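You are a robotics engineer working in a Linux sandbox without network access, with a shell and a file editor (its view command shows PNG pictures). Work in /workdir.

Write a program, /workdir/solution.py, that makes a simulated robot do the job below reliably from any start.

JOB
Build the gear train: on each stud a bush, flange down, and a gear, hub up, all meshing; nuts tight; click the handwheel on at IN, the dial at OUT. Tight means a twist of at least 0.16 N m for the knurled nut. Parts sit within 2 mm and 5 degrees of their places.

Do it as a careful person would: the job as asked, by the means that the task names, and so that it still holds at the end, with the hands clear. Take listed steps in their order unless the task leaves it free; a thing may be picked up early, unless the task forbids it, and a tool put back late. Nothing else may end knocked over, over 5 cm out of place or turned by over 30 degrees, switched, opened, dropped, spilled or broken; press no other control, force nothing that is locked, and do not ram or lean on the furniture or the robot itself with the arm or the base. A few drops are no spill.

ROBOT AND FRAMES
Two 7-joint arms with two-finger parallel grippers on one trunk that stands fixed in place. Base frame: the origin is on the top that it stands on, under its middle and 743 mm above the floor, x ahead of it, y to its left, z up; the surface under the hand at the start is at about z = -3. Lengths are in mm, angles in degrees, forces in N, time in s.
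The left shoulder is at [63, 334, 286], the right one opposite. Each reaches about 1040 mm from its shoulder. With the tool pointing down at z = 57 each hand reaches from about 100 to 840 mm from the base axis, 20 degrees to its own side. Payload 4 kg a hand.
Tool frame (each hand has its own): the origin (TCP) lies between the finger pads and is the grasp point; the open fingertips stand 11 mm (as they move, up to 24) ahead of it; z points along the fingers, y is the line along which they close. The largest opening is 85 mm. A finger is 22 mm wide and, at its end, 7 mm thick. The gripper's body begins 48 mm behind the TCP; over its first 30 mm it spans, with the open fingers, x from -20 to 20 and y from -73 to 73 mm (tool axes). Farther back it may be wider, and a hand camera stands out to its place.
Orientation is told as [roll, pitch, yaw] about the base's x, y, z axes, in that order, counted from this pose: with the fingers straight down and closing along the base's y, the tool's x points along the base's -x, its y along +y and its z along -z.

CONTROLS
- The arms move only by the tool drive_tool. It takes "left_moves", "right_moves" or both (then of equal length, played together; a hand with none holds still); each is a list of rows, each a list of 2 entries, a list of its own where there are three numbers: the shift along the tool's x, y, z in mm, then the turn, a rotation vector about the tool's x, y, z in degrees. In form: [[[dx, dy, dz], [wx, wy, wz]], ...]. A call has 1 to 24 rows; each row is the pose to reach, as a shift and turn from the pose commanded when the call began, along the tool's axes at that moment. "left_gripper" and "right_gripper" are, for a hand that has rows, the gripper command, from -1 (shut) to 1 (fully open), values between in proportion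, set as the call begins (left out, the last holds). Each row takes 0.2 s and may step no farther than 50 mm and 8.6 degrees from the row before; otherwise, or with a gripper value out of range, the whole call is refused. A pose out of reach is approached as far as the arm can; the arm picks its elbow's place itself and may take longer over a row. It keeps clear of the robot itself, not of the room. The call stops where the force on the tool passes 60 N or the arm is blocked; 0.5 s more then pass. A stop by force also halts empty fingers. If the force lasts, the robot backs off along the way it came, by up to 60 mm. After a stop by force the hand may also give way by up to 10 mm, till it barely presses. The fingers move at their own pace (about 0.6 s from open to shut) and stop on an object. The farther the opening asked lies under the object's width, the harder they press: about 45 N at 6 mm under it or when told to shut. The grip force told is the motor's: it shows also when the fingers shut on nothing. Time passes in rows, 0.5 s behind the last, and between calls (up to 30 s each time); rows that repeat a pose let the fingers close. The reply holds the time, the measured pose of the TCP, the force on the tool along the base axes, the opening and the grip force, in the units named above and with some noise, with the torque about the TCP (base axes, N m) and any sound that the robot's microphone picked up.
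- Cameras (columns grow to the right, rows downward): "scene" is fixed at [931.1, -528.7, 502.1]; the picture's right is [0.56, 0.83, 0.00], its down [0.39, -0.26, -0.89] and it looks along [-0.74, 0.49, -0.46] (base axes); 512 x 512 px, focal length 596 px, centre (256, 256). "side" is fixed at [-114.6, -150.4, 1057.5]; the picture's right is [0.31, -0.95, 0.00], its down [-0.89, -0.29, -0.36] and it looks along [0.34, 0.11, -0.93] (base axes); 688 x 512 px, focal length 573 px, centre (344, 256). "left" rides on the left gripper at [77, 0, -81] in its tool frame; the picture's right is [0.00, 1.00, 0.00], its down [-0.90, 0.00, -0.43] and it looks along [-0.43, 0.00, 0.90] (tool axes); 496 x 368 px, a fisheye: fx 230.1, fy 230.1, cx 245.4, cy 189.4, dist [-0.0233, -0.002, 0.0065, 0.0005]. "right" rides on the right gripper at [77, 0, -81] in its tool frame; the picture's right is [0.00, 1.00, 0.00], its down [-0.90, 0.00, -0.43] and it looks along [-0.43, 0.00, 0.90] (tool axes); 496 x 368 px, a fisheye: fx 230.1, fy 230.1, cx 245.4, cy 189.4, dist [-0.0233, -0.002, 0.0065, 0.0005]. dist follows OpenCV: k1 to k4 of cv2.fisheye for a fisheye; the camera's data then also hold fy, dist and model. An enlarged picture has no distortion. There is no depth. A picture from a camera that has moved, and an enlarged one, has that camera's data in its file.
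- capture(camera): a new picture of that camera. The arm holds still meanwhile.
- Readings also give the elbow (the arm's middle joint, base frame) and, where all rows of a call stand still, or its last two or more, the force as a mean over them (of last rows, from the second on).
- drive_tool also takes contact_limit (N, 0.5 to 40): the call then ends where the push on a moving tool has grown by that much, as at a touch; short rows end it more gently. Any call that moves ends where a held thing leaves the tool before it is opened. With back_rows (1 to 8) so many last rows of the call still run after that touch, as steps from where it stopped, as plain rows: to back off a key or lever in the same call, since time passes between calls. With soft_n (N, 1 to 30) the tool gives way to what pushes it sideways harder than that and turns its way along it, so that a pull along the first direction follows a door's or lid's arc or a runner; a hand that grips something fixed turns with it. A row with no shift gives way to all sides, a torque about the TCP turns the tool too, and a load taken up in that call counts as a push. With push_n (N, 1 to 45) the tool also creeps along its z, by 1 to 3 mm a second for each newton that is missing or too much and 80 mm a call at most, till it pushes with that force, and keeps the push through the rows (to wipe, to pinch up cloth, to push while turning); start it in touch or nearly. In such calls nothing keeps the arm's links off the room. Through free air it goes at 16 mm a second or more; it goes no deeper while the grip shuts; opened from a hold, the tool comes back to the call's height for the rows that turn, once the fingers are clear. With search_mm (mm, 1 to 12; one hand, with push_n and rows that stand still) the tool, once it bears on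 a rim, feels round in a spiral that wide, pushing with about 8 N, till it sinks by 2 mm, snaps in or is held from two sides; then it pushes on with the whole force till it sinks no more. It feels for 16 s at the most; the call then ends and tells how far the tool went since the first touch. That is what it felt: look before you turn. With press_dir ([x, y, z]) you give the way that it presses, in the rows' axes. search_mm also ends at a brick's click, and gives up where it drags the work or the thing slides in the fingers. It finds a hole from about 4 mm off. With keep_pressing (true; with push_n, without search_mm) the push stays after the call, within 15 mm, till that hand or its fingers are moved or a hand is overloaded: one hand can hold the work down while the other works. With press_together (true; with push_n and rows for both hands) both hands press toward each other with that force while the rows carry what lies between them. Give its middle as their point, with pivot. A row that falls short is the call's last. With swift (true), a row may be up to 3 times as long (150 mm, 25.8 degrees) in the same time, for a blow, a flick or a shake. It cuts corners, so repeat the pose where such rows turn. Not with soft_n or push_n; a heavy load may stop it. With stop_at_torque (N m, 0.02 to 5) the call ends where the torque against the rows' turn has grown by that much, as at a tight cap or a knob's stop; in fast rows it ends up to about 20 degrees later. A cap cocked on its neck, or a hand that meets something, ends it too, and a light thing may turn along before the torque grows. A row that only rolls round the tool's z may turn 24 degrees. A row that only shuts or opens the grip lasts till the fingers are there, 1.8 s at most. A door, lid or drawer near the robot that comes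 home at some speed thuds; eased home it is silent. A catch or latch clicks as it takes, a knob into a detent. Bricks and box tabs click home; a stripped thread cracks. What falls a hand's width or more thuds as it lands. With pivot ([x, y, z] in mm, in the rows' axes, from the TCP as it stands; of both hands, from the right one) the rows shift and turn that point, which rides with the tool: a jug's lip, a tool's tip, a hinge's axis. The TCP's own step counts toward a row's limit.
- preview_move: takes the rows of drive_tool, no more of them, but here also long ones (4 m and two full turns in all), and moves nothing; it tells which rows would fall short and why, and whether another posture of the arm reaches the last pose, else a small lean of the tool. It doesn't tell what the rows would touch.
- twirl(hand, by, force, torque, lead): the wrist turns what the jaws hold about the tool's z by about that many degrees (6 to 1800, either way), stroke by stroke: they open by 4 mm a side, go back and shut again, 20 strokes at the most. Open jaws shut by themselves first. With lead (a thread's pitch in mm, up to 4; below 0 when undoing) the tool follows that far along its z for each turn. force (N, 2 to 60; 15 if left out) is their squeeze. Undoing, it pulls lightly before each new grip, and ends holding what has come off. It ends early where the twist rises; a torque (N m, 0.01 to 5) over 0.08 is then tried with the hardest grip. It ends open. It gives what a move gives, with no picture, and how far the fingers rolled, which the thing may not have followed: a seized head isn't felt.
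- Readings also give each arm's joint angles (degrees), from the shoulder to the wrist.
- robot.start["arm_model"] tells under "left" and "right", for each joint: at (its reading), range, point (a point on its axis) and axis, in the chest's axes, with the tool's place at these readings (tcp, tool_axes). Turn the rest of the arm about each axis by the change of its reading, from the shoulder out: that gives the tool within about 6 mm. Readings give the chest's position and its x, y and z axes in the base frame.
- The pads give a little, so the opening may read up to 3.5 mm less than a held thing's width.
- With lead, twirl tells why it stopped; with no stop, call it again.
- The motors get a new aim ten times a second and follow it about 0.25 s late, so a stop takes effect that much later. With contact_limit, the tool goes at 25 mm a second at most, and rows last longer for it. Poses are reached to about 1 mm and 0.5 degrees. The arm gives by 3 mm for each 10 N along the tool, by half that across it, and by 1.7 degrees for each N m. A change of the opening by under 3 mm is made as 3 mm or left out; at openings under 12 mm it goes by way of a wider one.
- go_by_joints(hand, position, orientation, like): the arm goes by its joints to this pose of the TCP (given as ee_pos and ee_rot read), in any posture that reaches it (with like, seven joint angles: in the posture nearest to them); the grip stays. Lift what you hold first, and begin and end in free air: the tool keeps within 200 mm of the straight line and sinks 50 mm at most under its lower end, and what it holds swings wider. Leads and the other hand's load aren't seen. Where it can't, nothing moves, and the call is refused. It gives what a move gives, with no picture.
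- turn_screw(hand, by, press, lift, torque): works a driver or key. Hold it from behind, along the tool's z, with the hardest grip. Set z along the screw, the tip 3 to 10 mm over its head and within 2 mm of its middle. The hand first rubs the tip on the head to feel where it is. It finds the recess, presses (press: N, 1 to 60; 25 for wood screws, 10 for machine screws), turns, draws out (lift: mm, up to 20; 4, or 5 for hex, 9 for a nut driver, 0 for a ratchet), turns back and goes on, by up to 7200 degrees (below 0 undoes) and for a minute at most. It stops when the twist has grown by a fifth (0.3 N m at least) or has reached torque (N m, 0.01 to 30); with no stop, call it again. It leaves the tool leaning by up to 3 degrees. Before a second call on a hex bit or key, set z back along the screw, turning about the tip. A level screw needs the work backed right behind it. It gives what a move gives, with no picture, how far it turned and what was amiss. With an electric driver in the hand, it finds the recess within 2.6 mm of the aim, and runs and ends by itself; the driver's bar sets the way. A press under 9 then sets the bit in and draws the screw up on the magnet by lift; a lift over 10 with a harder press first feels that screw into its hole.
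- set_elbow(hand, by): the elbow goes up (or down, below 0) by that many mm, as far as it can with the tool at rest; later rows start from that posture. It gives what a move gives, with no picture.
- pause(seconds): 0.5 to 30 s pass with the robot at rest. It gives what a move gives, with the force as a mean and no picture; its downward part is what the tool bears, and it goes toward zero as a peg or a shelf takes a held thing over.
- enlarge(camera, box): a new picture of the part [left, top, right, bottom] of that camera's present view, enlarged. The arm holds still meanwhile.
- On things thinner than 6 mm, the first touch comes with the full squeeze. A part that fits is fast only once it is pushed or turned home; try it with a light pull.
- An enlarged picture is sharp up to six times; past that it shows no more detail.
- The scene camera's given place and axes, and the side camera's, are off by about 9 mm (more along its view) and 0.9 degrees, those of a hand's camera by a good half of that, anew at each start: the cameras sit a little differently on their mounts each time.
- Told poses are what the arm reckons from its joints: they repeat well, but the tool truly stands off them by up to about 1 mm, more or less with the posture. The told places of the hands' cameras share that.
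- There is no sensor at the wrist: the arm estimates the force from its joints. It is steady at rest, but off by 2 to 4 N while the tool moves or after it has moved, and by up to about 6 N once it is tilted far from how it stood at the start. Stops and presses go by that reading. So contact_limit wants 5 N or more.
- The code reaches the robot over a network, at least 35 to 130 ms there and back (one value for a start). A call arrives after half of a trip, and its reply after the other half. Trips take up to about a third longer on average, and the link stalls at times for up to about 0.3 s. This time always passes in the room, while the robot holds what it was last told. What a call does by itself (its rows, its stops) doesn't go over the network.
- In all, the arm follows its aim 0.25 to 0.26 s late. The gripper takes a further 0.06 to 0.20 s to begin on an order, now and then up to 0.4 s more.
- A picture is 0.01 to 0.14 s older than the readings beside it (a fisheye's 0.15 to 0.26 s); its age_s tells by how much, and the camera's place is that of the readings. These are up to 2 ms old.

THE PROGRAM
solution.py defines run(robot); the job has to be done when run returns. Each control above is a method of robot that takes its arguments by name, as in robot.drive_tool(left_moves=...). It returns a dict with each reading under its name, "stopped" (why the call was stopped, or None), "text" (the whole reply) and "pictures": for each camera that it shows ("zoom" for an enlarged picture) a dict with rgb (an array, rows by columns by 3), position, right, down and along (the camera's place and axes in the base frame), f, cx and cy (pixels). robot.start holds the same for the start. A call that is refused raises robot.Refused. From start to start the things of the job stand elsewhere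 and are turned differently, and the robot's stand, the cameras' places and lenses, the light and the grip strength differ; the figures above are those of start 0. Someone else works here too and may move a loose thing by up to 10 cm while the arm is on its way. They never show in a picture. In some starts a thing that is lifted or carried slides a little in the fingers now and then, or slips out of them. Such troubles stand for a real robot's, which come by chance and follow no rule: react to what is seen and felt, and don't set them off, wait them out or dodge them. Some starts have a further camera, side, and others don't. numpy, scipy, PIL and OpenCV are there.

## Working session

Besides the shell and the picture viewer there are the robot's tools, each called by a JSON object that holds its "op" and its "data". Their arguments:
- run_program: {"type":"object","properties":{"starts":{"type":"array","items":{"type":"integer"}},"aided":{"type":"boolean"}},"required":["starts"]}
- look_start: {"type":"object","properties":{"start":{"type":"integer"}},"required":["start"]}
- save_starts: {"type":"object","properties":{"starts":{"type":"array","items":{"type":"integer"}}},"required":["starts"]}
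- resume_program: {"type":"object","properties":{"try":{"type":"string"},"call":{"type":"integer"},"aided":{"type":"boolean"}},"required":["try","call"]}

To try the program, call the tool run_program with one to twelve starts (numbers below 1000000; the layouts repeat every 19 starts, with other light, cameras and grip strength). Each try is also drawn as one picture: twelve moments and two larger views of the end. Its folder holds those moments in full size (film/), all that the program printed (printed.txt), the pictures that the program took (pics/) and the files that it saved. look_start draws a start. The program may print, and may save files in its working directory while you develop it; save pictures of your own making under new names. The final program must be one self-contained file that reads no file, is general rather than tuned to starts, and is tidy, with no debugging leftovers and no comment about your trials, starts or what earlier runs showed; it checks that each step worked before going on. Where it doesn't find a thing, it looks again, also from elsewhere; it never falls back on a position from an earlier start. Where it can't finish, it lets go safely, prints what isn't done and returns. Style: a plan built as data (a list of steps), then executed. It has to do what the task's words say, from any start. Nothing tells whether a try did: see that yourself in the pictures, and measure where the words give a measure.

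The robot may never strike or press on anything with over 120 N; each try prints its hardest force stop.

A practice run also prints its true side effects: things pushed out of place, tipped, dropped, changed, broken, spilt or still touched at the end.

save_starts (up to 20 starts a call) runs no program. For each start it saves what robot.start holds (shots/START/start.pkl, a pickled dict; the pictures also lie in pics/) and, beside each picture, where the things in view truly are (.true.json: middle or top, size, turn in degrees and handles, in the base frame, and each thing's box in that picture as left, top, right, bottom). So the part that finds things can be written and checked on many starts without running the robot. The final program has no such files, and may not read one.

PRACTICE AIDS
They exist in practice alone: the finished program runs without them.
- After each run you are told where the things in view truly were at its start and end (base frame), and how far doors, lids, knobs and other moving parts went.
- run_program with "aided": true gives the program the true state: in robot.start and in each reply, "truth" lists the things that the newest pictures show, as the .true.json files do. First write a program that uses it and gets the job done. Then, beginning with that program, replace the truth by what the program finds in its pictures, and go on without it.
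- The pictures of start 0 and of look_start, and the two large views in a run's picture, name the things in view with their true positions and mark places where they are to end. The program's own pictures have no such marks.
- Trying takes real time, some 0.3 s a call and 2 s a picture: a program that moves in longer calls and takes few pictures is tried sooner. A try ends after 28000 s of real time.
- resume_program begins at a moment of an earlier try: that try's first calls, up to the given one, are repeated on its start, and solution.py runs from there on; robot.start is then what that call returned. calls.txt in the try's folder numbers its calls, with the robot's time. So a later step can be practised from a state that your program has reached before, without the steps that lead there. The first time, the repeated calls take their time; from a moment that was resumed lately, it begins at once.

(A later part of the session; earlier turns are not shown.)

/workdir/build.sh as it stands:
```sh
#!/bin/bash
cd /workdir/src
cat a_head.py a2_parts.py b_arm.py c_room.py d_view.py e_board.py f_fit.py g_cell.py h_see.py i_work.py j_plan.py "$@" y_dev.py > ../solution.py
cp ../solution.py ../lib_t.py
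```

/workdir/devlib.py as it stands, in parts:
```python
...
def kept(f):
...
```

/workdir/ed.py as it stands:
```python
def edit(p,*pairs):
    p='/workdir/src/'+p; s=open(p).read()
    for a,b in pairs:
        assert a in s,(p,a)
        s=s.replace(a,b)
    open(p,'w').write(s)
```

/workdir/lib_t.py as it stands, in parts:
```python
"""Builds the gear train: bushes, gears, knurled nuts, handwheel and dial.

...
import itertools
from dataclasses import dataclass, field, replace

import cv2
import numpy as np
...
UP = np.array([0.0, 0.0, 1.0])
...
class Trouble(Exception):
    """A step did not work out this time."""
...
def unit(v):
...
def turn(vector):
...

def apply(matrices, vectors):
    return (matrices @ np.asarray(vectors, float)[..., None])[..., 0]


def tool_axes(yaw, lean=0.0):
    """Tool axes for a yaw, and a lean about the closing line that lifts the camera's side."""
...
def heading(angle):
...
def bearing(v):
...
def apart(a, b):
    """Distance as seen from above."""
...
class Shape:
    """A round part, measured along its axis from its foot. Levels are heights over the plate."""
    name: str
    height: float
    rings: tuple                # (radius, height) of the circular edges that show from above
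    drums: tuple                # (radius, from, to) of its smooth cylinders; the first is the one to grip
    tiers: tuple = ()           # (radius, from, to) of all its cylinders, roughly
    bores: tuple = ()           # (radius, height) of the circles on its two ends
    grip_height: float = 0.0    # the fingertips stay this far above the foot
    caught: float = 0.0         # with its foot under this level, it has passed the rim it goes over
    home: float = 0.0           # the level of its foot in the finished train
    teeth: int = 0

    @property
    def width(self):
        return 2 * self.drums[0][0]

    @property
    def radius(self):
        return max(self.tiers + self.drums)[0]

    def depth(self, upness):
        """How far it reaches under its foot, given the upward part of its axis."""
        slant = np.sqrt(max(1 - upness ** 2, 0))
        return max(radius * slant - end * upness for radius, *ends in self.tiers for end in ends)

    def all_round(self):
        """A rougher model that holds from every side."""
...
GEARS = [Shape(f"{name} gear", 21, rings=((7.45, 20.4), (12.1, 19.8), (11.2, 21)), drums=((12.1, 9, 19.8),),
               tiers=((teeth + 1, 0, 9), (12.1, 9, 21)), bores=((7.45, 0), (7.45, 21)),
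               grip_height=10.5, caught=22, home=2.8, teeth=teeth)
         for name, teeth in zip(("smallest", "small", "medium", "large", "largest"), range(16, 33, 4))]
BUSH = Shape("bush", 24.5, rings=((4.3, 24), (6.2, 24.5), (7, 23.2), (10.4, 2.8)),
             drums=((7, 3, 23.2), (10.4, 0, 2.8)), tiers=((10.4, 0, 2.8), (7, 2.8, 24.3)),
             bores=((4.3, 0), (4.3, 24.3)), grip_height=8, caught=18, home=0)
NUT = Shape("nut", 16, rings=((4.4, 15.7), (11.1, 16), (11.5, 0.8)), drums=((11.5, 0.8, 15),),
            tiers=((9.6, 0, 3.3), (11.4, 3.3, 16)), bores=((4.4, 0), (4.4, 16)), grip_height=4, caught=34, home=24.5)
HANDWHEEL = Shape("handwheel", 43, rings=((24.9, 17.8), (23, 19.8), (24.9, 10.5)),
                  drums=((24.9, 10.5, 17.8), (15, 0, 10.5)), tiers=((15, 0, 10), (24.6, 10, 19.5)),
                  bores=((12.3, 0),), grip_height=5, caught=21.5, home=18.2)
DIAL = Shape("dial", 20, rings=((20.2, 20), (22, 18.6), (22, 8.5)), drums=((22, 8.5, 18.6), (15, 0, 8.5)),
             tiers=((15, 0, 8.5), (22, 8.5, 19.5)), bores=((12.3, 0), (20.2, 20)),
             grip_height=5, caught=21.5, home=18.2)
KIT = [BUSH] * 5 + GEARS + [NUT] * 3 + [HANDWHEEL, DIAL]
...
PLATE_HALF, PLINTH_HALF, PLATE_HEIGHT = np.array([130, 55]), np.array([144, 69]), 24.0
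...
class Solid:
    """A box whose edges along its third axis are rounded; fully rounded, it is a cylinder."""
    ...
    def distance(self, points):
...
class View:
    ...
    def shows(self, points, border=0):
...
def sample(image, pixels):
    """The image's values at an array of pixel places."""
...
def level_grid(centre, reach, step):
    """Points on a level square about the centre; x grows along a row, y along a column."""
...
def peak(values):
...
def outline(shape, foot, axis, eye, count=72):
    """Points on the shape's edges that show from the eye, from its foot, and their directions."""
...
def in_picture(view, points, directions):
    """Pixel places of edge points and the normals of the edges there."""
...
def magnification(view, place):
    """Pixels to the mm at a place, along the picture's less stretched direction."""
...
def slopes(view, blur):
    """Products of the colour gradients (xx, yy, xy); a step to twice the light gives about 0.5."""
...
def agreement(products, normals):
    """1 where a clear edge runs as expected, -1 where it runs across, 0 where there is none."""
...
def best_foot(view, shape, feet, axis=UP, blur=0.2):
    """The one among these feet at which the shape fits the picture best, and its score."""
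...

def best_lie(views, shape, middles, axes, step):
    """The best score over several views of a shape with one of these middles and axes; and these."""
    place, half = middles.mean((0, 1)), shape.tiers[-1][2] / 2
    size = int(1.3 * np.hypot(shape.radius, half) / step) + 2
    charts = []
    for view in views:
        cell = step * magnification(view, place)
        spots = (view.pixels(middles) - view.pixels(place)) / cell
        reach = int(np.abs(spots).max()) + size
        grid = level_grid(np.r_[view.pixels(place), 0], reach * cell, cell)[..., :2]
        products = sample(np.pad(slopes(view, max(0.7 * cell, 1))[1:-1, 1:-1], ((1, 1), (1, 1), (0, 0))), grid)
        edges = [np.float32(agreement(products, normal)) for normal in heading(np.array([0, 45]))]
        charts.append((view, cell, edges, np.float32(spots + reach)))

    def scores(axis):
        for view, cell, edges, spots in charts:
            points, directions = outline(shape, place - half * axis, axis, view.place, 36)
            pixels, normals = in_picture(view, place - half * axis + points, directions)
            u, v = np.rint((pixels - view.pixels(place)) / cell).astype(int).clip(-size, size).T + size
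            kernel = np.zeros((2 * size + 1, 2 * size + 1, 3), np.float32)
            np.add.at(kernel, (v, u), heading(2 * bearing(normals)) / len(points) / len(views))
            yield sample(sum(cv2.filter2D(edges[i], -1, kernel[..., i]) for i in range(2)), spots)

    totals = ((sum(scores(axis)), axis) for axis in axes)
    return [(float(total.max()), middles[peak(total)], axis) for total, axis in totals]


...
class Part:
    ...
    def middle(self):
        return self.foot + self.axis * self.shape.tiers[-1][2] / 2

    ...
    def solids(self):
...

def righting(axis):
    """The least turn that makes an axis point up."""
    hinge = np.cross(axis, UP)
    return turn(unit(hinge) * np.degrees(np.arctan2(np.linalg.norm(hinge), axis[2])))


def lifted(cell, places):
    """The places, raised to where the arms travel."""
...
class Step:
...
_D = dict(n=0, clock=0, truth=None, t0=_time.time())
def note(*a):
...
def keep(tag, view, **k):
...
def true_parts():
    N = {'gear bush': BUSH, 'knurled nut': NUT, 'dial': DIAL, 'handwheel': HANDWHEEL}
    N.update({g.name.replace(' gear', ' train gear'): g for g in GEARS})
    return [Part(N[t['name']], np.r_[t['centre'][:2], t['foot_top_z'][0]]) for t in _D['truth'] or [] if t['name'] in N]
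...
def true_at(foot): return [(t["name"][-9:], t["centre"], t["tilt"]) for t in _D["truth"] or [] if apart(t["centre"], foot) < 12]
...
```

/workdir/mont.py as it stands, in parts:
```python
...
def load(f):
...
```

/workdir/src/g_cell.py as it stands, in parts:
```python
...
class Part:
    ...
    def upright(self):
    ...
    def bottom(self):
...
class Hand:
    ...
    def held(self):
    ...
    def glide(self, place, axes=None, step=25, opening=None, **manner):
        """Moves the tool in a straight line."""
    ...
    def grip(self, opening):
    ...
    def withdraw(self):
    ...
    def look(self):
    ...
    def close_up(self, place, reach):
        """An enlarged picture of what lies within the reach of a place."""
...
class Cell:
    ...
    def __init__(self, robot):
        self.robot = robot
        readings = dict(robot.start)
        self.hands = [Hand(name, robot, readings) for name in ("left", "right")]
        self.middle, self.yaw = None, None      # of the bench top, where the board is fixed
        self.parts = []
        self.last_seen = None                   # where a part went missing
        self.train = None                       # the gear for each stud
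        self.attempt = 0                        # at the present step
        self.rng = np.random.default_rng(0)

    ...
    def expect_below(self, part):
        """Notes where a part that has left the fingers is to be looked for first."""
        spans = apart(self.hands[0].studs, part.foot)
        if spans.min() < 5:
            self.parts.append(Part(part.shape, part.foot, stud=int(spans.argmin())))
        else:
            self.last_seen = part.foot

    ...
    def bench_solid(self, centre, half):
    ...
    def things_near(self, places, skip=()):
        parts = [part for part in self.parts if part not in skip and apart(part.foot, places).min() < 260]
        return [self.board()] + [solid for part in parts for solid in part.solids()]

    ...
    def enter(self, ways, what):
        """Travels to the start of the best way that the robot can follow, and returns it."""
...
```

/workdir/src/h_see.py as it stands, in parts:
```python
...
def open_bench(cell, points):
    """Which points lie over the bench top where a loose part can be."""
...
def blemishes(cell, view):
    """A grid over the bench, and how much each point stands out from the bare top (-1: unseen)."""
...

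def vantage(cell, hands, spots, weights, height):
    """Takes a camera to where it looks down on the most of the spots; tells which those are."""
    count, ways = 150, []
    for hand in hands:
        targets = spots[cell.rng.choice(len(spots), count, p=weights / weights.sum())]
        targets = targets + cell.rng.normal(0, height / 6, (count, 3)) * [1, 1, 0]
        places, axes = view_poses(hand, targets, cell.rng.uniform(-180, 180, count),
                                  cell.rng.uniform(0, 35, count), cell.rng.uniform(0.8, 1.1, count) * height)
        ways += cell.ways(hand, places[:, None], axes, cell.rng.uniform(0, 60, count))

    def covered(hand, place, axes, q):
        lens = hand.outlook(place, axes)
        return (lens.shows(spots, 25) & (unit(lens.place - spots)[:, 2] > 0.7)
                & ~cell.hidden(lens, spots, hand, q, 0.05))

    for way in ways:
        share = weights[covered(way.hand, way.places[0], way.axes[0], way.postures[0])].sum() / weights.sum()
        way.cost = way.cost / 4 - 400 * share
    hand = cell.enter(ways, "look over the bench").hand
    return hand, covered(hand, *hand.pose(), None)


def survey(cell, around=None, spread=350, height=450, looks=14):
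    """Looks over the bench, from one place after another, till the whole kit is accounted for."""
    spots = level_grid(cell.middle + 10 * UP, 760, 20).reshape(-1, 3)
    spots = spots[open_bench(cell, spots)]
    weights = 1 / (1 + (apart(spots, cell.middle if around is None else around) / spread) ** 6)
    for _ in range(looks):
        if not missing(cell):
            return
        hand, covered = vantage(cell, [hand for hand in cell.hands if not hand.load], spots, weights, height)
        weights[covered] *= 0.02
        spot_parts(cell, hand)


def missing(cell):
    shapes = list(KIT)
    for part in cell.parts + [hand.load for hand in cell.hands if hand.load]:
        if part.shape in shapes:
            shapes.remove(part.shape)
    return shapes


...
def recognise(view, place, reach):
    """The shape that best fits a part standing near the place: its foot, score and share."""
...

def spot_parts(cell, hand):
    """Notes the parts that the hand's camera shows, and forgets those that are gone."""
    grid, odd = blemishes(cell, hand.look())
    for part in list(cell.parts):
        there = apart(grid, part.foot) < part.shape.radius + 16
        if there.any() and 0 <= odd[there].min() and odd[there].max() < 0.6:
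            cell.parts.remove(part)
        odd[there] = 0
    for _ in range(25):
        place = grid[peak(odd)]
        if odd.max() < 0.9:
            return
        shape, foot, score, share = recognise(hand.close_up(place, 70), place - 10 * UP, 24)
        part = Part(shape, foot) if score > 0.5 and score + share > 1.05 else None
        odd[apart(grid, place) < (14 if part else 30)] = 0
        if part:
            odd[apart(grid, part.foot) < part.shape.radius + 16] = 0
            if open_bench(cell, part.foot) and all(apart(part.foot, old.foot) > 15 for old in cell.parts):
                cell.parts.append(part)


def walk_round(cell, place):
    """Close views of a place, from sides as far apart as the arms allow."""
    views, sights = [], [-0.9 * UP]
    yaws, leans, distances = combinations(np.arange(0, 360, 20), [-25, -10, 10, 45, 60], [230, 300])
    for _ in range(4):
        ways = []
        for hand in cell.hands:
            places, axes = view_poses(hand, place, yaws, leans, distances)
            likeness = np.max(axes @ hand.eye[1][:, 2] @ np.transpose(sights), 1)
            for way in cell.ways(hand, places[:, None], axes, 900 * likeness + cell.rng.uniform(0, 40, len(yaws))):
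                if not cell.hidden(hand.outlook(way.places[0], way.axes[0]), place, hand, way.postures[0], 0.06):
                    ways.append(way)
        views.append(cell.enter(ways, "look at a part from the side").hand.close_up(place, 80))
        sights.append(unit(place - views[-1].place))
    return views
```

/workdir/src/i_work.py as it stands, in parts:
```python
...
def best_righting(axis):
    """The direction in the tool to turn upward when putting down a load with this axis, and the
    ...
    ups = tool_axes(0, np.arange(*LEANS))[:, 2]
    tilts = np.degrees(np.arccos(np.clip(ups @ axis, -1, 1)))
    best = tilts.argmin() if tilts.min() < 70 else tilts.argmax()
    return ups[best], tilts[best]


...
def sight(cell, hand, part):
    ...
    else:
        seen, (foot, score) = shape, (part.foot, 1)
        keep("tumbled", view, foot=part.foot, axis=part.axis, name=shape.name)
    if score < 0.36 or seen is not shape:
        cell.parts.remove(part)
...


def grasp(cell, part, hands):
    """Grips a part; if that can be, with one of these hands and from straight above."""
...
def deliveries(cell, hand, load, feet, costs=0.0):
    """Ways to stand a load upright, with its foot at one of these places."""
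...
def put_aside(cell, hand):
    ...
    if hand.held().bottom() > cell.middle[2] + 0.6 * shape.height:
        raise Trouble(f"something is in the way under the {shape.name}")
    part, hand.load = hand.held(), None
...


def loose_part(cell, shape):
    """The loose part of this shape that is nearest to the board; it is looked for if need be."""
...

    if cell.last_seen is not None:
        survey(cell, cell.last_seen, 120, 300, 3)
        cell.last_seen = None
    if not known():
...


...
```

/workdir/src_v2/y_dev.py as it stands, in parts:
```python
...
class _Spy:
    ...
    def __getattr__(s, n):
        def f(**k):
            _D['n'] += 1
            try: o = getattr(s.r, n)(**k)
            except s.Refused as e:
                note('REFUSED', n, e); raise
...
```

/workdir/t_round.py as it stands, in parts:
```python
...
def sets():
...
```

```bash
cd /workdir && python - <<'E'
s=open('src/f_fit.py').read()
s=s[:s.index('def best_lie')]
s+='''def lies(views, shape, middles, axes, step, free):
    """For each axis, the shape's best score over all views, the middle that gives it, and the axis.
    The middles lie close together; those count for which free(middles) holds."""
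    place, allowed = middles.mean((0, 1)), free(middles)
    size = int(1.3 * np.hypot(shape.radius, shape.middle) / step) + 2
    charts = []
    for view in views:
        centre, cell = view.pixels(place), step * magnification(view, place)
        spots = (view.pixels(middles) - centre) / cell
        reach = int(np.abs(spots).max()) + size
        grid = level_grid(np.r_[centre, 0], reach * cell, cell)[..., :2]
        products = sample(slopes(view, max(0.7 * cell, 1)), grid)
        products[((grid < 0) | (grid > view.size)).any(-1)] = 0
        edges = [np.float32(agreement(products, heading(angle))) for angle in (0, 45)]
        charts.append((view, centre, cell, edges, np.float32(spots + reach)))

    def scores(foot, axis):
        for view, centre, cell, edges, spots in charts:
            points, directions = outline(shape, foot, axis, view.place, 36)
            pixels, normals = in_picture(view, foot + points, directions)
            u, v = np.rint((pixels - centre) / cell).astype(int).clip(-size, size).T + size
            pattern = np.zeros((2 * size + 1, 2 * size + 1, 3), np.float32)
            np.add.at(pattern, (v, u), heading(2 * bearing(normals)) / len(points) / len(views))
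            yield sample(sum(cv2.filter2D(edges[i], -1, pattern[..., i]) for i in range(2)), spots)

    for axis in axes:
        total = sum(scores(place - shape.middle * axis, axis)) * allowed
        yield float(total.max()), middles[peak(total)], axis


def block(centre, reach, rise, step):
    """Points that fill an upright square block, layer by layer."""
    heights = np.arange(-round(rise / step), round(rise / step) + 1) * step
    return level_grid(centre, reach, step).reshape(-1, 3) + heights[:, None, None] * UP


def cone_of_axes(axis, opening, count):
    """Directions spread evenly within an angle of an axis; the first is that axis."""
    cosines = np.linspace(1, np.cos(np.radians(opening)), count)[:, None]
    upward = heading(137.5 * np.arange(count)) * np.sqrt(1 - cosines ** 2) + cosines * UP
    return upward @ righting(axis + [1e-6, 0, 0])


def fit_anyhow(views, shape, place, reach, free):
    """Fits a shape that may lie in any way within the reach of a place. Returns score, foot, axis."""
    shape, coarse, fine = shape.all_round(), max(shape.radius / 12, 1.3), 1.2 if shape.teeth else 0.6
    guesses, fits = [], []
    for tile in level_grid(place, reach, 34 * coarse).reshape(-1, 3):
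        guesses += lies(views, shape, block(tile, 17 * coarse, 16, coarse), cone_of_axes(UP, 180, 300), coarse, free)
    for _ in range(6):
        _, middle, axis = max(guesses, key=itemgetter(0))
        guesses = [guess for guess in guesses if guess[2] @ axis < 0.8 or apart(guess[1], middle) > 10]
        for opening in (14, 6):
            score, middle, axis = max(lies(views, shape, block(middle, 4, 4, fine), cone_of_axes(axis, opening, 20),
                                           fine, free), key=itemgetter(0))
        fits.append((score, middle - shape.middle * axis, axis))
    _D['fits'] = fits
    return max(fits, key=itemgetter(0))

'''
open('src/f_fit.py','w').write(s)
from ed import edit
edit('a_head.py',("from dataclasses import dataclass, field, replace\n","from dataclasses import dataclass, field, replace\nfrom operator import itemgetter\n"),
("def apply(matrices",'''def righting(axis):
    """The least turn that makes an axis point up."""
    hinge = np.cross(axis, UP)
    return turn(unit(hinge) * np.degrees(np.arctan2(np.linalg.norm(hinge), axis[2])))


def apply(matrices'''))
edit('i_work.py',('''def righting(axis):
    """The least turn that makes an axis point up."""
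    hinge = np.cross(axis, UP)
    return turn(unit(hinge) * np.degrees(np.arctan2(np.linalg.norm(hinge), axis[2])))


''',''))
edit('a2_parts.py',('''    def depth(self''','''    @property
    def middle(self):
        return self.tiers[-1][2] / 2

    def depth(self'''))
edit('g_cell.py',("self.shape.tiers[-1][2] / 2","self.shape.middle"))
E
./build.sh; cat > t3.py <<'E'
from t_round import *
from lib_t import *
import lib_t,time
S=sets()
N={s.name:s for s in KIT}
for i in eval(sys.argv[1]):
    D=[kept(f) for f in S[i]]; V=[d['view'] for d in D]; t=D[0]['t']; sh=N[D[0]['name']]; t0=time.time()
    free=lambda m:m[...,2]>D[0]['bench']+5
    f=lambda l,sh:f"{l[0]:.2f} {np.linalg.norm(l[1]+sh.middle*l[2]-t['centre']):.1f} {np.degrees(np.arccos(l[2][2])):.0f} |"
    r=fit_anyhow(V,sh,D[0]['place'],0,free)
    print(i,sh.name,t['tilt'],'|',*[f(o,sh) for o in lib_t._D['fits']],round(time.time()-t0,1))
    print('      others',*[o.name+' '+f(fit_anyhow(V,o,D[0]['place'],0,free),o) for o in [BUSH,NUT,DIAL,HANDWHEEL,GEARS[0],GEARS[3]] if o is not sh],flush=True)
E
export OMP_NUM_THREADS=1; python t3.py "[0,1,2,3,4,5,6]" > /tmp/a.txt & python t3.py "[7,13,16,17,18,19,20]"; wait; cat /tmp/a.txt
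```

```text
7 largest gear 175 | 0.13 3.8 81 | 0.38 3.6 3 | 0.34 4.3 159 | 0.33 9.1 152 | 0.34 7.1 157 | 0.26 16.2 128 | 5.4
      others bush 0.23 5.1 41 | nut 0.24 28.8 83 | dial 0.15 20.0 32 | handwheel 0.21 23.3 38 | smallest gear 0.30 3.3 172 | large gear 0.31 4.3 6 |
13 small gear 132 | 0.46 2.1 132 | 0.31 2.4 49 | 0.29 12.5 137 | 0.25 1.7 95 | 0.22 15.6 52 | 0.27 10.4 63 | 4.6
      others bush 0.33 2.2 43 | nut 0.30 6.9 49 | dial 0.25 8.4 56 | handwheel 0.28 6.5 54 | smallest gear 0.47 1.9 132 | large gear 0.38 2.3 135 |
16 bush 99 | 0.70 0.7 99 | 0.40 0.6 79 | 0.29 3.8 43 | 0.30 4.3 51 | 0.25 2.4 135 | 0.23 2.3 7 | 5.2
      others nut 0.39 4.5 50 | dial 0.21 10.2 80 | handwheel 0.20 5.8 136 | smallest gear 0.33 4.6 46 | large gear 0.30 2.9 76 |
17 nut 90 | 0.55 0.3 88 | 0.30 4.3 7 | 0.37 0.9 95 | 0.28 10.3 43 | 0.27 6.4 48 | 0.26 6.4 127 | 5.0
      others bush 0.31 2.7 59 | dial 0.19 8.3 132 | handwheel 0.22 35.3 38 | smallest gear 0.30 2.5 168 | large gear 0.25 3.3 69 |
18 bush 99 | 0.60 0.5 100 | 0.32 1.0 80 | 0.27 12.2 82 | 0.30 23.9 134 | 0.27 4.9 51 | 0.30 2.9 50 | 5.3
      others nut 0.37 3.9 49 | dial 0.31 37.8 75 | handwheel 0.30 41.2 47 | smallest gear 0.31 4.4 50 | large gear 0.31 45.5 107 |
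19 nut 90 | 0.64 0.8 93 | 0.34 4.4 17 | 0.40 2.8 89 | 0.29 32.3 143 | 0.33 2.4 156 | 0.27 27.9 35 | 5.2
      others bush 0.31 1.8 10 | dial 0.31 49.4 144 | handwheel 0.30 39.1 37 | smallest gear 0.34 32.0 142 | large gear 0.34 35.3 142 |
20 medium gear 0 | 0.64 1.0 3 | 0.26 2.1 91 | 0.28 17.5 127 | 0.41 3.0 20 | 0.27 6.3 144 | 0.42 2.0 20 | 4.9
      others bush 0.34 4.8 41 | nut 0.50 2.9 7 | dial 0.26 4.2 168 | handwheel 0.31 3.8 162 | smallest gear 0.54 1.1 5 | large gear 0.60 1.2 3 |
0 largest gear 180 | 0.15 4.8 87 | 0.41 2.9 3 | 0.35 5.1 159 | 0.25 18.8 119 | 0.24 16.3 135 | 0.26 7.1 27 | 5.5
      others bush 0.25 5.1 39 | nut 0.25 2.2 160 | dial 0.18 12.1 22 | handwheel 0.18 15.3 7 | smallest gear 0.29 2.0 6 | large gear 0.35 2.6 2 |
1 small gear 132 | 0.44 1.7 133 | 0.30 3.4 40 | 0.30 12.1 175 | 0.31 8.4 24 | 0.30 8.2 136 | 0.29 9.7 136 | 4.7
      others bush 0.30 3.5 44 | nut 0.32 4.9 44 | dial 0.24 11.7 29 | handwheel 0.28 6.4 33 | smallest gear 0.48 0.5 129 | large gear 0.35 2.7 137 |
2 bush 99 | 0.62 0.9 99 | 0.36 1.3 79 | 0.24 3.1 17 | 0.28 9.4 137 | 0.23 5.6 122 | 0.24 3.1 58 | 5.5
      others nut 0.34 3.7 61 | dial 0.20 3.8 124 | handwheel 0.18 5.0 105 | smallest gear 0.31 1.4 88 | large gear 0.28 56.9 44 |
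3 nut 90 | 0.31 2.8 15 | 0.44 1.1 87 | 0.27 1.3 169 | 0.30 2.1 89 | 0.29 3.2 20 | 0.25 6.9 63 | 4.8
      others bush 0.28 6.0 45 | dial 0.18 4.2 142 | handwheel 0.17 13.3 44 | smallest gear 0.30 6.0 45 | large gear 0.25 2.2 168 |
4 bush 99 | 0.60 0.5 102 | 0.37 1.4 83 | 0.27 4.5 47 | 0.30 11.3 146 | 0.50 28.3 0 | 0.23 26.5 136 | 5.5
      others nut 0.35 7.4 44 | dial 0.31 12.7 135 | handwheel 0.30 14.0 138 | smallest gear 0.34 15.5 77 | large gear 0.30 48.9 103 |
5 nut 90 | 0.51 0.7 90 | 0.41 3.5 95 | 0.33 5.0 18 | 0.31 5.3 94 | 0.28 24.0 39 | 0.29 29.7 138 | 5.2
      others bush 0.36 3.6 24 | dial 0.31 31.1 42 | handwheel 0.30 38.5 42 | smallest gear 0.33 33.1 42 | large gear 0.31 40.1 55 |
6 medium gear 0 | 0.59 0.3 2 | 0.32 14.8 167 | 0.33 38.8 89 | 0.33 21.7 95 | 0.22 3.4 100 | 0.28 25.8 130 | 5.0
      others bush 0.36 1.3 173 | nut 0.51 4.6 177 | dial 0.25 27.9 130 | handwheel 0.26 3.6 166 | smallest gear 0.51 0.9 4 | large gear 0.56 0.5 5 |
```

```bash
cd /workdir && python - <<'E'
from ed import edit
edit('a_head.py',("turn(unit(hinge) *","turn(unit(hinge + [1e-7, 0, 0]) *"))
edit('f_fit.py',("righting(axis + [1e-6, 0, 0])","righting(axis)"),
('''    def scores(foot, axis):
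        for view, centre, cell, edges, spots in charts:
''','''    for axis in axes:
        foot, total, count = place - shape.middle * axis, 0, 0
        for view, centre, cell, edges, spots in charts:
'''),
(''' / len(points) / len(views))
            yield sample(sum(cv2.filter2D(edges[i], -1, pattern[..., i]) for i in range(2)), spots)

    for axis in axes:
        total = sum(scores(place - shape.middle * axis, axis)) * allowed
        yield float(total.max()), middles[peak(total)], axis
''',''')
            total += allowed * sample(sum(cv2.filter2D(edges[i], -1, pattern[..., i]) for i in range(2)), spots)
            count += len(points)
        yield float(total.max()) / count, middles[peak(total)], axis
'''))
E
./build.sh; cat > t4.py <<'E'
from t_round import *
from lib_t import *
import lib_t,time
S=sets()
N={s.name:s for s in KIT}
for i in eval(sys.argv[1]):
    D=[kept(f) for f in S[i]]; V=[d['view'] for d in D]; t=D[0]['t']; sh=N[D[0]['name']]; t0=time.time()
    free=lambda m:m[...,2]>D[0]['bench']+5
    f=lambda l,sh:f"{l[0]:.2f} {np.linalg.norm(l[1]+sh.middle*l[2]-t['centre']):.1f} {np.degrees(np.arccos(l[2][2])):.0f} |"
    print(i,sh.name,t['tilt'],*[f(fit_anyhow(V,replace(sh,tiers=((sh.teeth+d,0,9),sh.tiers[1])),D[0]['place'],0,free),sh) for d in (-4,-3,-2,-1,0,1,2)],flush=True)
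E
export OMP_NUM_THREADS=1; python t4.py "[0,1,6]" > /tmp/a.txt & python t4.py "[7,13,15]"; wait; cat /tmp/a.txt
```

```text
7 largest gear 175 0.52 2.9 178 | 0.52 2.6 178 | 0.44 4.0 177 | 0.40 3.2 173 | 0.47 2.9 171 | 0.53 3.4 175 | 0.60 3.8 177 |
13 small gear 132 0.45 1.5 137 | 0.46 1.0 134 | 0.47 1.5 134 | 0.46 2.2 134 | 0.46 1.3 135 | 0.45 2.1 128 | 0.46 2.3 131 |
15 small gear 132 0.47 1.1 132 | 0.48 0.6 133 | 0.45 1.3 133 | 0.42 1.0 137 | 0.41 1.6 135 | 0.43 0.3 134 | 0.46 1.6 134 |
0 largest gear 180 0.53 2.0 177 | 0.56 1.5 180 | 0.45 1.4 175 | 0.43 2.5 172 | 0.47 2.9 172 | 0.53 1.6 177 | 0.61 1.7 179 |
1 small gear 132 0.48 1.6 133 | 0.50 0.5 129 | 0.47 1.4 129 | 0.43 2.2 133 | 0.41 1.9 133 | 0.47 1.7 133 | 0.42 2.1 137 |
6 medium gear 0 0.55 1.1 2 | 0.57 1.2 2 | 0.52 1.4 2 | 0.52 0.3 2 | 0.54 0.5 5 | 0.59 0.3 2 | 0.63 0.4 3 |
```

```bash
cd /workdir && python - <<'E'
from ed import edit
edit('a2_parts.py',('''tiers=((teeth + 1, 0, 9), (12.1, 9, 21)), bores=((7.45, 0), (7.45, 21)),
''','''tiers=((teeth + 2, 0, 9), (12.1, 9, 21)),
               bores=((7.45, 0), (7.45, 21), (teeth - 2.8, 0), (teeth - 2.8, 9)),
'''),("of the circles on its two ends","of the circles on its flat faces"))
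edit('f_fit.py',("17 * coarse, 16, coarse","17 * coarse, 28, coarse"))
E
./build.sh; cat > t3.py <<'E'
from t_round import *
from lib_t import *
import lib_t,time
S=sets()
N={s.name:s for s in KIT}
TN={'gear bush': BUSH, 'knurled nut': NUT, 'dial': DIAL, 'handwheel': HANDWHEEL}; TN.update({g.name.replace(' gear', ' train gear'): g for g in GEARS})
for i in eval(sys.argv[1]):
    D=[kept(f) for f in S[i]]; V=[d['view'] for d in D]; t=D[0]['t']; sh=N[D[0]['name']]; t0=time.time()
    T={tuple(x['centre']):x for d in D for x in d['truth'] if x['name'] in TN}
    st=pickle.load(open(sorted(glob.glob(S[i][0].rsplit('/',1)[0]+'/state_*'))[-1],'rb'))['cell']
    board=Solid(st['middle'],np.r_[PLATE_HALF,24],0,turn(st['yaw']*UP))
    def mk(own):
        so=[board]
        for x in T.values():
            if own or apart(x['centre'],t['centre'])>8:
                s=TN[x['name']]; a=UP if x['tilt']<5 else heading(0); so+=Part(s,x['centre']-s.height/2*a,a).solids()
        return lambda m:(m[...,2]>D[0]['bench']+5)&(np.min([s.distance(m) for s in so],0)>4)
    f=lambda l,sh:f"{l[0]:.2f} {np.linalg.norm(l[1]+sh.middle*l[2]-t['centre']):.1f} {np.degrees(np.arccos(l[2][2])):.0f} |"
    p=np.r_[D[0]['place'][:2],D[0]['bench']+32]
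    r=fit_anyhow(V,sh,p,45,mk(0))
    print(i,sh.name,t['tilt'],'|',*[f(o,sh) for o in lib_t._D['fits']],round(time.time()-t0,1))
    print('      others',*[o.name+' '+f(fit_anyhow(V,o,p,45,mk(1)),o) for o in [BUSH,NUT,DIAL,GEARS[1]]],flush=True)
E
export OMP_NUM_THREADS=1; python t3.py "[1,3,4,6]" > /tmp/a.txt & python t3.py "[7,17,18,23]"; wait; cat /tmp/a.txt
```

```text
7 largest gear 175 | 0.52 3.6 177 | 0.33 3.6 1 | 0.26 2.3 160 | 0.20 18.4 143 | 0.15 6.6 99 | 0.27 6.6 18 | 5.6
      others bush 0.20 62.3 152 | nut 0.23 85.1 106 | dial 0.23 62.6 28 | small gear 0.26 61.7 152 |
17 nut 90 | 0.30 4.6 7 | 0.37 0.7 86 | 0.54 0.1 89 | 0.25 7.7 91 | 0.28 1.0 12 | 0.27 4.9 54 | 25.5
      others bush 0.23 66.0 91 | nut 0.31 52.9 148 | dial 0.33 55.1 38 | small gear 0.34 70.6 87 |
18 bush 99 | 0.61 0.6 100 | 0.33 0.9 80 | 0.29 71.8 36 | 0.27 12.2 82 | 0.27 4.8 53 | 0.26 63.4 90 | 27.3
      others bush 0.29 71.8 36 | nut 0.33 34.1 95 | dial 0.33 40.2 54 | small gear 0.34 37.2 102 |
23 bush 0 | 0.50 1.2 0 | 0.27 8.2 134 | 0.28 8.8 137 | 0.26 56.5 48 | 0.21 66.0 59 | 0.23 88.0 129 | 27.7
      others bush 0.26 46.7 139 | nut 0.33 79.9 68 | dial 0.38 86.3 68 | small gear 0.43 87.9 124 |
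1 small gear 132 | 0.43 1.5 133 | 0.32 53.6 151 | 0.28 7.6 15 | 0.27 7.7 152 | 0.23 9.0 121 | 0.27 1.8 47 | 26.8
      others bush 0.23 62.2 151 | nut 0.30 78.6 32 | dial 0.25 59.5 30 | small gear 0.33 56.7 150 |
3 nut 90 | 0.31 2.8 19 | 0.27 1.0 170 | 0.26 7.1 63 | 0.44 1.1 87 | 0.23 3.2 90 | 0.25 64.6 36 | 25.7
      others bush 0.21 60.8 144 | nut 0.25 85.2 100 | dial 0.26 74.2 88 | small gear 0.25 116.8 94 |
4 bush 99 | 0.60 0.5 100 | 0.38 1.4 83 | 0.27 4.6 47 | 0.26 73.1 146 | 0.29 11.4 146 | 0.23 73.9 34 | 27.9
      others bush 0.26 73.1 146 | nut 0.29 43.2 75 | dial 0.32 49.6 52 | small gear 0.32 39.7 95 |
6 medium gear 0 | 0.57 0.3 1 | 0.27 41.5 83 | 0.31 70.5 108 | 0.25 48.6 98 | 0.29 57.8 128 | 0.30 74.9 93 | 26.0
      others bush 0.30 48.1 95 | nut 0.33 66.3 72 | dial 0.31 69.1 51 | small gear 0.32 74.6 96 |
```

```bash
cd /workdir && python - <<'E'
from ed import edit
s=open('src/h_see.py').read()
a=s.index('def survey(');b=s.index('def missing(')
s=s[:a]+'''def overlook(cell, around, spread, height):
    """Yields hands that look over the bench, from one place after another, while parts are missing."""
    spots = level_grid(cell.middle + 10 * UP, 760, 20).reshape(-1, 3)
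    spots = spots[open_bench(cell, spots)]
    weights = 1 / (1 + (apart(spots, around) / spread) ** 6)
    for _ in range(14):
        if missing(cell):
            hand, covered = vantage(cell, spots, weights, height)
            weights[covered] *= 0.02
            yield hand


'''+s[b:]
a=s.index('def spot_parts(');b=s.index('def walk_round(')
s=s[:a]+'''def odd_spots(cell, hand):
    """Yields the places where the hand's camera shows something unknown; forgets parts that are gone."""
    grid, odd = blemishes(cell, hand.look())
    for part in list(cell.parts):
        there = odd[apart(grid, part.foot) < part.shape.radius + 16]
        if len(there) and 0 <= there.min() and there.max() < 0.6:
            cell.parts.remove(part)
    for _ in range(25):
        for part in cell.parts:
            odd[apart(grid, part.foot) < part.shape.radius + 16] = 0
        if odd.max() < 0.9:
            return
        place, known = grid[peak(odd)], len(cell.parts)
        yield place
        odd[apart(grid, place) < (14 if len(cell.parts) > known else 30)] = 0


def spot_parts(cell, hand):
    """Notes the upright parts that the hand's camera shows."""
    for place in odd_spots(cell, hand):
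        shape, foot, score, share = recognise(hand.close_up(place, 70), place - 10 * UP, 24)
        if (score > 0.5 and score + share > 1.05 and open_bench(cell, foot)
                and all(apart(foot, part.foot) > 15 for part in cell.parts)):
            cell.parts.append(Part(shape, foot))


def survey(cell, height=450):
    """Looks over the bench till the whole kit is accounted for."""
    for hand in overlook(cell, cell.middle, 350, height):
        spot_parts(cell, hand)


'''+s[b:]+'''
def examine(cell, place, reach):
    """The missing part that fits best, lying in any way, about a place; and its score."""
    place = np.r_[place[:2], cell.middle[2] + 32]
    plate = cell.bench_solid([0, 0, 0], np.r_[PLATE_HALF, PLATE_HEIGHT])
    things = [plate] + [solid for part in cell.parts if apart(part.foot, place) < 150 for solid in part.solids()]

    def free(points):
        return np.min([solid.distance(points) for solid in things], 0) > 4

    views = walk_round(cell, place - 20 * UP * open_bench(cell, place))
    score, foot, axis, shape = max((fit_anyhow(views, shape, place, reach, free) + (shape,)
                                    for shape in set(missing(cell))), key=itemgetter(0))
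    note("examine", place, shape.name, score, foot, axis, np.array([f[0] for f in _D["fits"]]), true_at(foot + shape.middle * axis)); [keep(f"round{k}", v, place=place, name=shape.name, foot=foot, axis=axis, bench=cell.middle[2]) for k, v in enumerate(views)]
    if abs(axis[2]) > 0.98:
        foot, axis = foot + shape.middle * (axis - np.rint(axis)), np.rint(axis)
    part = Part(shape, foot, axis)
    for floor in cell.middle[2] + np.array([0, PLATE_HEIGHT]):
        if abs(part.bottom() - floor) < 3.5:
            part.foot[2] += floor - part.bottom()
    return part, score


def hunt(cell, around):
    """Looks for parts that went missing near a place: where something odd shows on the bench,
    on the board, and beside the other parts."""
    suspects = [(80, cell.middle + x * heading(cell.yaw)) for x in (-105, -35, 35, 105)]
    suspects += [(180, part.foot) for part in cell.parts if part.stud is None]
    examined = []
    for hand in overlook(cell, around, 150, 330):
        suspects += [(15 * rank, place) for rank, place in enumerate(odd_spots(cell, hand))]
        note("suspects", around, *[f"{c}{p[:2].round()}" for c, p in suspects if c not in (80, 180)])
        costs = [cost + apart(place, around) + sum(300 * (apart(place, old) < 45) for old in examined)
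                 for cost, place in suspects]
        examined.append(suspects[np.argmin(costs)][1])
        part, score = examine(cell, examined[-1], 48)
        if 0.33 < score < 0.5 and apart(part.middle(), examined[-1]) > 35:
            part, score = examine(cell, part.middle(), 0)
        if score > 0.42 - len(examined) / 200:
            cell.parts.append(part)

'''
open('src/h_see.py','w').write(s)
edit('h_see.py',("def vantage(cell, hands, spots","def vantage(cell, spots"),("    count, ways = 150, []\n    for hand in hands:","    count, ways = 150, []\n    for hand in cell.hands:"))
edit('i_work.py',("        survey(cell, cell.last_seen, 120, 300, 3)\n","        hunt(cell, cell.last_seen)\n"),
('''        seen, (foot, score) = shape, (part.foot, 1)
        keep("tumbled", view, foot=part.foot, axis=part.axis, name=shape.name)
    if score < 0.36 or''','''        seen, (foot, score) = shape, best_foot(view, shape.all_round(), level_grid(part.foot, 10, 0.5), part.axis, 0.6)
        keep("tumbled", view, foot=part.foot, axis=part.axis, name=shape.name); note("tumbled sight", foot - part.foot, score)
    if score < (0.36 if part.upright() else 0.25) or'''),
("tilts.min() < 70","tilts.min() < 80"),
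('''        raise Trouble(f"something is in''','''        cell.clutter.append(Solid(hand.held().foot, (50, 50, 50), 50))
        raise Trouble(f"something is in'''),
("for _ in range(4):\n        hand = next","for _ in range(6):\n        hand = next"))
edit('g_cell.py',("        self.last_seen = None ","        self.clutter = []                       # unknown things that were felt\n        self.last_seen = None "),
("return [self.board()] + [solid for","return [self.board()] + self.clutter + [solid for"),
("if spans.min() < 5:","if spans.min() < 5 and part.foot[2] < self.middle[2] + PLATE_HEIGHT + 55:"))
E
cat > src/x_tumble.py <<'E'

def fling(cell, shape, stud):
    global standing_grips
    shape = shape or cell.train[stud]; R = _D.setdefault('rng', np.random.default_rng(int(abs(cell.middle[0]) * 1000)))
    if cell.attempt: return
    big = shape.radius > 15
    lean, to = R.choice([0, 45, 60, 60]), R.choice([-45, -45, -30])
    keep_s = standing_grips
    def forced(part):
        axes = tool_axes(np.arange(0, 360, 15), lean)
        height = part.shape.grip_height + 5 * np.abs(axes[:, 2, 0])
        return part.shape.width, part.foot + height[:, None] * UP + lean / 10 * axes[:, :, 0] + 4 * axes[:, :, 2] * [1, 1, 0], axes, np.zeros(24)
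    try:
        P = loose_part(cell, shape)
        standing_grips = forced
        hand = grasp(cell, P, cell.hands); hand.withdraw()
        local = [R.uniform(-120, 120), R.uniform(-50, 50), 24 + 40 + shape.radius] if R.random() < .4 else [R.uniform(-150, 150), R.choice([-1, 1]) * R.uniform(100, 140), R.uniform(40, 110)]
        spot = cell.middle + turn(cell.yaw * UP) @ local
        way = cell.enter(deliveries(cell, hand, Part(shape, hand.load.middle(), tool_axes(0, to)[2]), spot[None]), 'fling')
        hand.way_out = [way.places[0]]; hand.glide(way.places[2], way.axes[2]); hand.load = None; hand.grip(85); hand.withdraw()
        cell.last_seen = spot + R.normal(0, 30, 3); note('FLUNG', shape.name, lean, to, np.array(local), spot)
    finally: standing_grips = keep_s
def _mix(plan, pick):
    for k, s in enumerate(plan):
        if s.action is fit and k - 5 in pick: yield Step('fling before ' + s.what, fling, s.arguments[:2], 2)
        yield s
PLAN = list(_mix(PLAN, (1, 4, 7, 8, 9, 11, 12, 13, 14)))
E
./build.sh && cat res.py && ls runs/016_start5/state* runs/016_start6/state* runs/016_start16/state_08* | tr '\n' ' '
```

```text
# usage: res.py RUN CALL  -> embeds the saved state into solution.py
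import sys,pickle,base64
r,n=sys.argv[1],int(sys.argv[2])
d=pickle.load(open(f'runs/{r}/state_{n:04d}.pkl','rb'));d['n']=n;d['arm_model']=pickle.load(open(f'runs/{r}/arm_model.pkl','rb'))
s=open('solution.py').read().replace('#STATE',f"import base64; _STATE = _pk.loads(base64.b64decode({base64.b64encode(pickle.dumps(d))!r}))")
open('solution.py','w').write(s)
runs/016_start16/state_0828.pkl runs/016_start16/state_0843.pkl runs/016_start16/state_0887.pkl runs/016_start5/state_0000.pkl runs/016_start5/state_0004.pkl runs/016_start5/state_0052.pkl runs/016_start5/state_0104.pkl runs/016_start5/state_0132.pkl runs/016_start5/state_0145.pkl runs/016_start5/state_0152.pkl runs/016_start5/state_0192.pkl runs/016_start5/state_0244.pkl runs/016_start5/state_0257.pkl runs/016_start5/state_0345.pkl runs/016_start5/state_0377.pkl runs/016_start5/state_0593.pkl runs/016_start5/state_0802.pkl runs/016_start5/state_1035.pkl runs/016_start5/state_1226.pkl runs/016_start5/state_1465.pkl runs/016_start5/state_1699.pkl runs/016_start5/state_1958.pkl runs/016_start6/state_0000.pkl runs/016_start6/state_0004.pkl runs/016_start6/state_0049.pkl runs/016_start6/state_0101.pkl runs/016_start6/state_0155.pkl runs/016_start6/state_0183.pkl runs/016_start6/state_0203.pkl runs/016_start6/state_0204.pkl runs/016_start6/state_0246.pkl runs/016_start6/state_0272.pkl runs/016_start6/state_0298.pkl runs/016_start6/state_0312.pkl runs/016_start6/state_0624.pkl runs/016_start6/state_0749.pkl runs/016_start6/state_1018.pkl runs/016_start6/state_1259.pkl runs/016_start6/state_1513.pkl runs/016_start6/state_1723.pkl 
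```

```bash
cd /workdir && python - <<'E'
import pickle
print(pickle.load(open('runs/016_start5/state_0257.pkl','rb'))['cell'])
from ed import edit
edit('y_dev.py',("            _D['n'] += 1\n","            _D['n'] += 1\n            if _time.time() - _D['t0'] > _D.get('cap', 1e9): raise SystemExit('cap')\n"))
E
echo "PLAN = PLAN[:9]; _D['cap'] = 1200" > src/x_cut.py; grep "=====" runs/016_start5/log.txt | head -11; ./build.sh x_cut.py && python res.py 016_start5 257
```

```text
{'middle': array([248.        , 172.        ,  -6.08714786]), 'yaw': np.float64(271.0), 'last_seen': array([240.30414303, 178.21806764, 111.81226365]), 'attempt': 1, 'rng': Generator(PCG64) at 0x7FF87214C9E0}
[0 0s] ===== find the board
[4 0s] ===== measure the studs with the left hand
[52 50s] ===== measure the studs with the right hand
[104 113s] ===== choose a gear for each stud
[104 113s] ===== look for the parts
[132 120s] ===== bush on stud 1
[145 150s] ===== bush on stud 1
[152 158s] ===== bush on stud 1
[192 213s] ===== bush on stud 2
[244 294s] ===== bush on stud 3
[257 312s] ===== bush on stud 3
```

{"op": "resume_program", "data": {"try": "016_start5", "call": 257, "aided": true}}

```text
start 5: the program crashed; ended at 311 s after 0 calls; force stops 0; side effects: none; picture: runs/018_start5/film.png
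truly, at the start (base frame, mm): gear bush middle [378.0, 593.0, 6.0], turned -12.0 degrees; smallest train gear middle [104.0, 96.0, 5.0], turned 112.0 degrees; gear bush middle [465.0, 354.0, 6.0], turned 32.0 degrees; large train gear middle [97.0, -127.0, 5.0], turned -48.0 degrees; gear bush middle [508.0, 432.0, 6.0], turned 143.0 degrees; small train gear middle [193.0, 500.0, 5.0], turned 133.0 degrees; gear bush middle [17.0, 91.0, 6.0], turned 45.0 degrees; largest train gear middle [201.0, 400.0, 5.0], turned 106.0 degrees; gear bush middle [405.0, -96.0, 6.0], turned 165.0 degrees; medium train gear middle [343.0, -121.0, 5.0], turned 12.0 degrees; knurled nut middle [355.0, 528.0, 2.0], turned 124.0 degrees; knurled nut middle [405.0, -39.0, 2.0], turned 94.0 degrees; knurled nut middle [469.0, 190.0, 2.0], turned 16.0 degrees; handwheel middle [394.0, 447.0, 16.0], turned -38.0 degrees; dial middle [152.0, -256.0, 4.0], turned 74.0 degrees; pen pot middle [563.0, 715.0, 43.0], turned -89.0 degrees
truly, at the end (base frame, mm): gear bush middle [378.0, 593.0, 6.0], turned -12.0 degrees; smallest train gear middle [104.0, 96.0, 5.0], turned 112.0 degrees; gear bush middle [263.0, 222.0, 30.0], turned 31.0 degrees; large train gear middle [97.0, -127.0, 5.0], turned -48.0 degrees; gear bush middle [508.0, 432.0, 6.0], turned 143.0 degrees; small train gear middle [193.0, 500.0, 5.0], turned 133.0 degrees; gear bush middle [243.0, 262.0, 30.0], turned 30.0 degrees; largest train gear middle [201.0, 400.0, 5.0], turned 106.0 degrees; gear bush middle [236.0, 147.0, 27.0], turned 83.0 degrees; medium train gear middle [343.0, -121.0, 5.0], turned 12.0 degrees; knurled nut middle [355.0, 528.0, 2.0], turned 124.0 degrees; knurled nut middle [405.0, -39.0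, 2.0], turned 94.0 degrees; knurled nut middle [469.0, 190.0, 2.0], turned 16.0 degrees; handwheel middle [394.0, 447.0, 16.0], turned -38.0 degrees; dial middle [152.0, -256.0, 4.0], turned 74.0 degrees; pen pot middle [563.0, 715.0, 43.0], turned -89.0 degrees
Traceback (most recent call last):
  File "solution.py", line 1687, in <module>
    PLAN = PLAN[:9]; _D['cap'] = 1200
                     ^^
NameError: name '_D' is not defined
```

```bash
cd /workdir && sed -i "s/_D.get('cap', 1e9)/globals().get('CAP', 1e9)/" src/y_dev.py; echo "PLAN = PLAN[:9]; CAP = 1200" > src/x_cut.py; ./build.sh x_cut.py && python res.py 016_start5 257 && python -c "import solution"; python -m pyflakes solution.py 2>&1 | head
```

```text
python3.13: No module named pyflakes
```

{"op": "resume_program", "data": {"try": "016_start5", "call": 257, "aided": true}}

```text
start 5: the program crashed; ended at 1341 s after 313 calls; force stops 0; side effects: none; picture: runs/019_start5/film.png
truly, at the start (base frame, mm): gear bush middle [378.0, 593.0, 6.0], turned -12.0 degrees; smallest train gear middle [104.0, 96.0, 5.0], turned 112.0 degrees; gear bush middle [465.0, 354.0, 6.0], turned 32.0 degrees; large train gear middle [97.0, -127.0, 5.0], turned -48.0 degrees; gear bush middle [508.0, 432.0, 6.0], turned 143.0 degrees; small train gear middle [193.0, 500.0, 5.0], turned 133.0 degrees; gear bush middle [17.0, 91.0, 6.0], turned 45.0 degrees; largest train gear middle [201.0, 400.0, 5.0], turned 106.0 degrees; gear bush middle [405.0, -96.0, 6.0], turned 165.0 degrees; medium train gear middle [343.0, -121.0, 5.0], turned 12.0 degrees; knurled nut middle [355.0, 528.0, 2.0], turned 124.0 degrees; knurled nut middle [405.0, -39.0, 2.0], turned 94.0 degrees; knurled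 nut middle [469.0, 190.0, 2.0], turned 16.0 degrees; handwheel middle [394.0, 447.0, 16.0], turned -38.0 degrees; dial middle [152.0, -256.0, 4.0], turned 74.0 degrees; pen pot middle [563.0, 715.0, 43.0], turned -89.0 degrees
truly, at the end (base frame, mm): gear bush middle [378.0, 593.0, 6.0], turned -12.0 degrees; smallest train gear middle [104.0, 96.0, 5.0], turned 112.0 degrees; gear bush middle [263.0, 222.0, 30.0], turned 31.0 degrees; large train gear middle [97.0, -127.0, 5.0], turned -48.0 degrees; gear bush middle [508.0, 432.0, 6.0], turned 143.0 degrees; small train gear middle [193.0, 500.0, 5.0], turned 133.0 degrees; gear bush middle [243.0, 262.0, 30.0], turned 30.0 degrees; largest train gear middle [201.0, 400.0, 5.0], turned 106.0 degrees; gear bush middle [525.0, -190.0, 3.0], turned 79.0 degrees; medium train gear middle [343.0, -121.0, 5.0], turned 12.0 degrees; knurled nut middle [355.0, 528.0, 2.0], turned 124.0 degrees; knurled nut middle [405.0, -39.0, 2.0], turned 94.0 degrees; knurled nut middle [469.0, 190.0, 2.0], turned 16.0 degrees; handwheel middle [394.0, 447.0, 16.0], turned -38.0 degrees; dial middle [152.0, -256.0, 4.0], turned 74.0 degrees; calculator middle [553.0, -345.0, 4.0], turned -99.0 degrees
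bush on stud 3: stopped (right hand): the held thing left the tool; the commanded pose is now the measured one
cap
```

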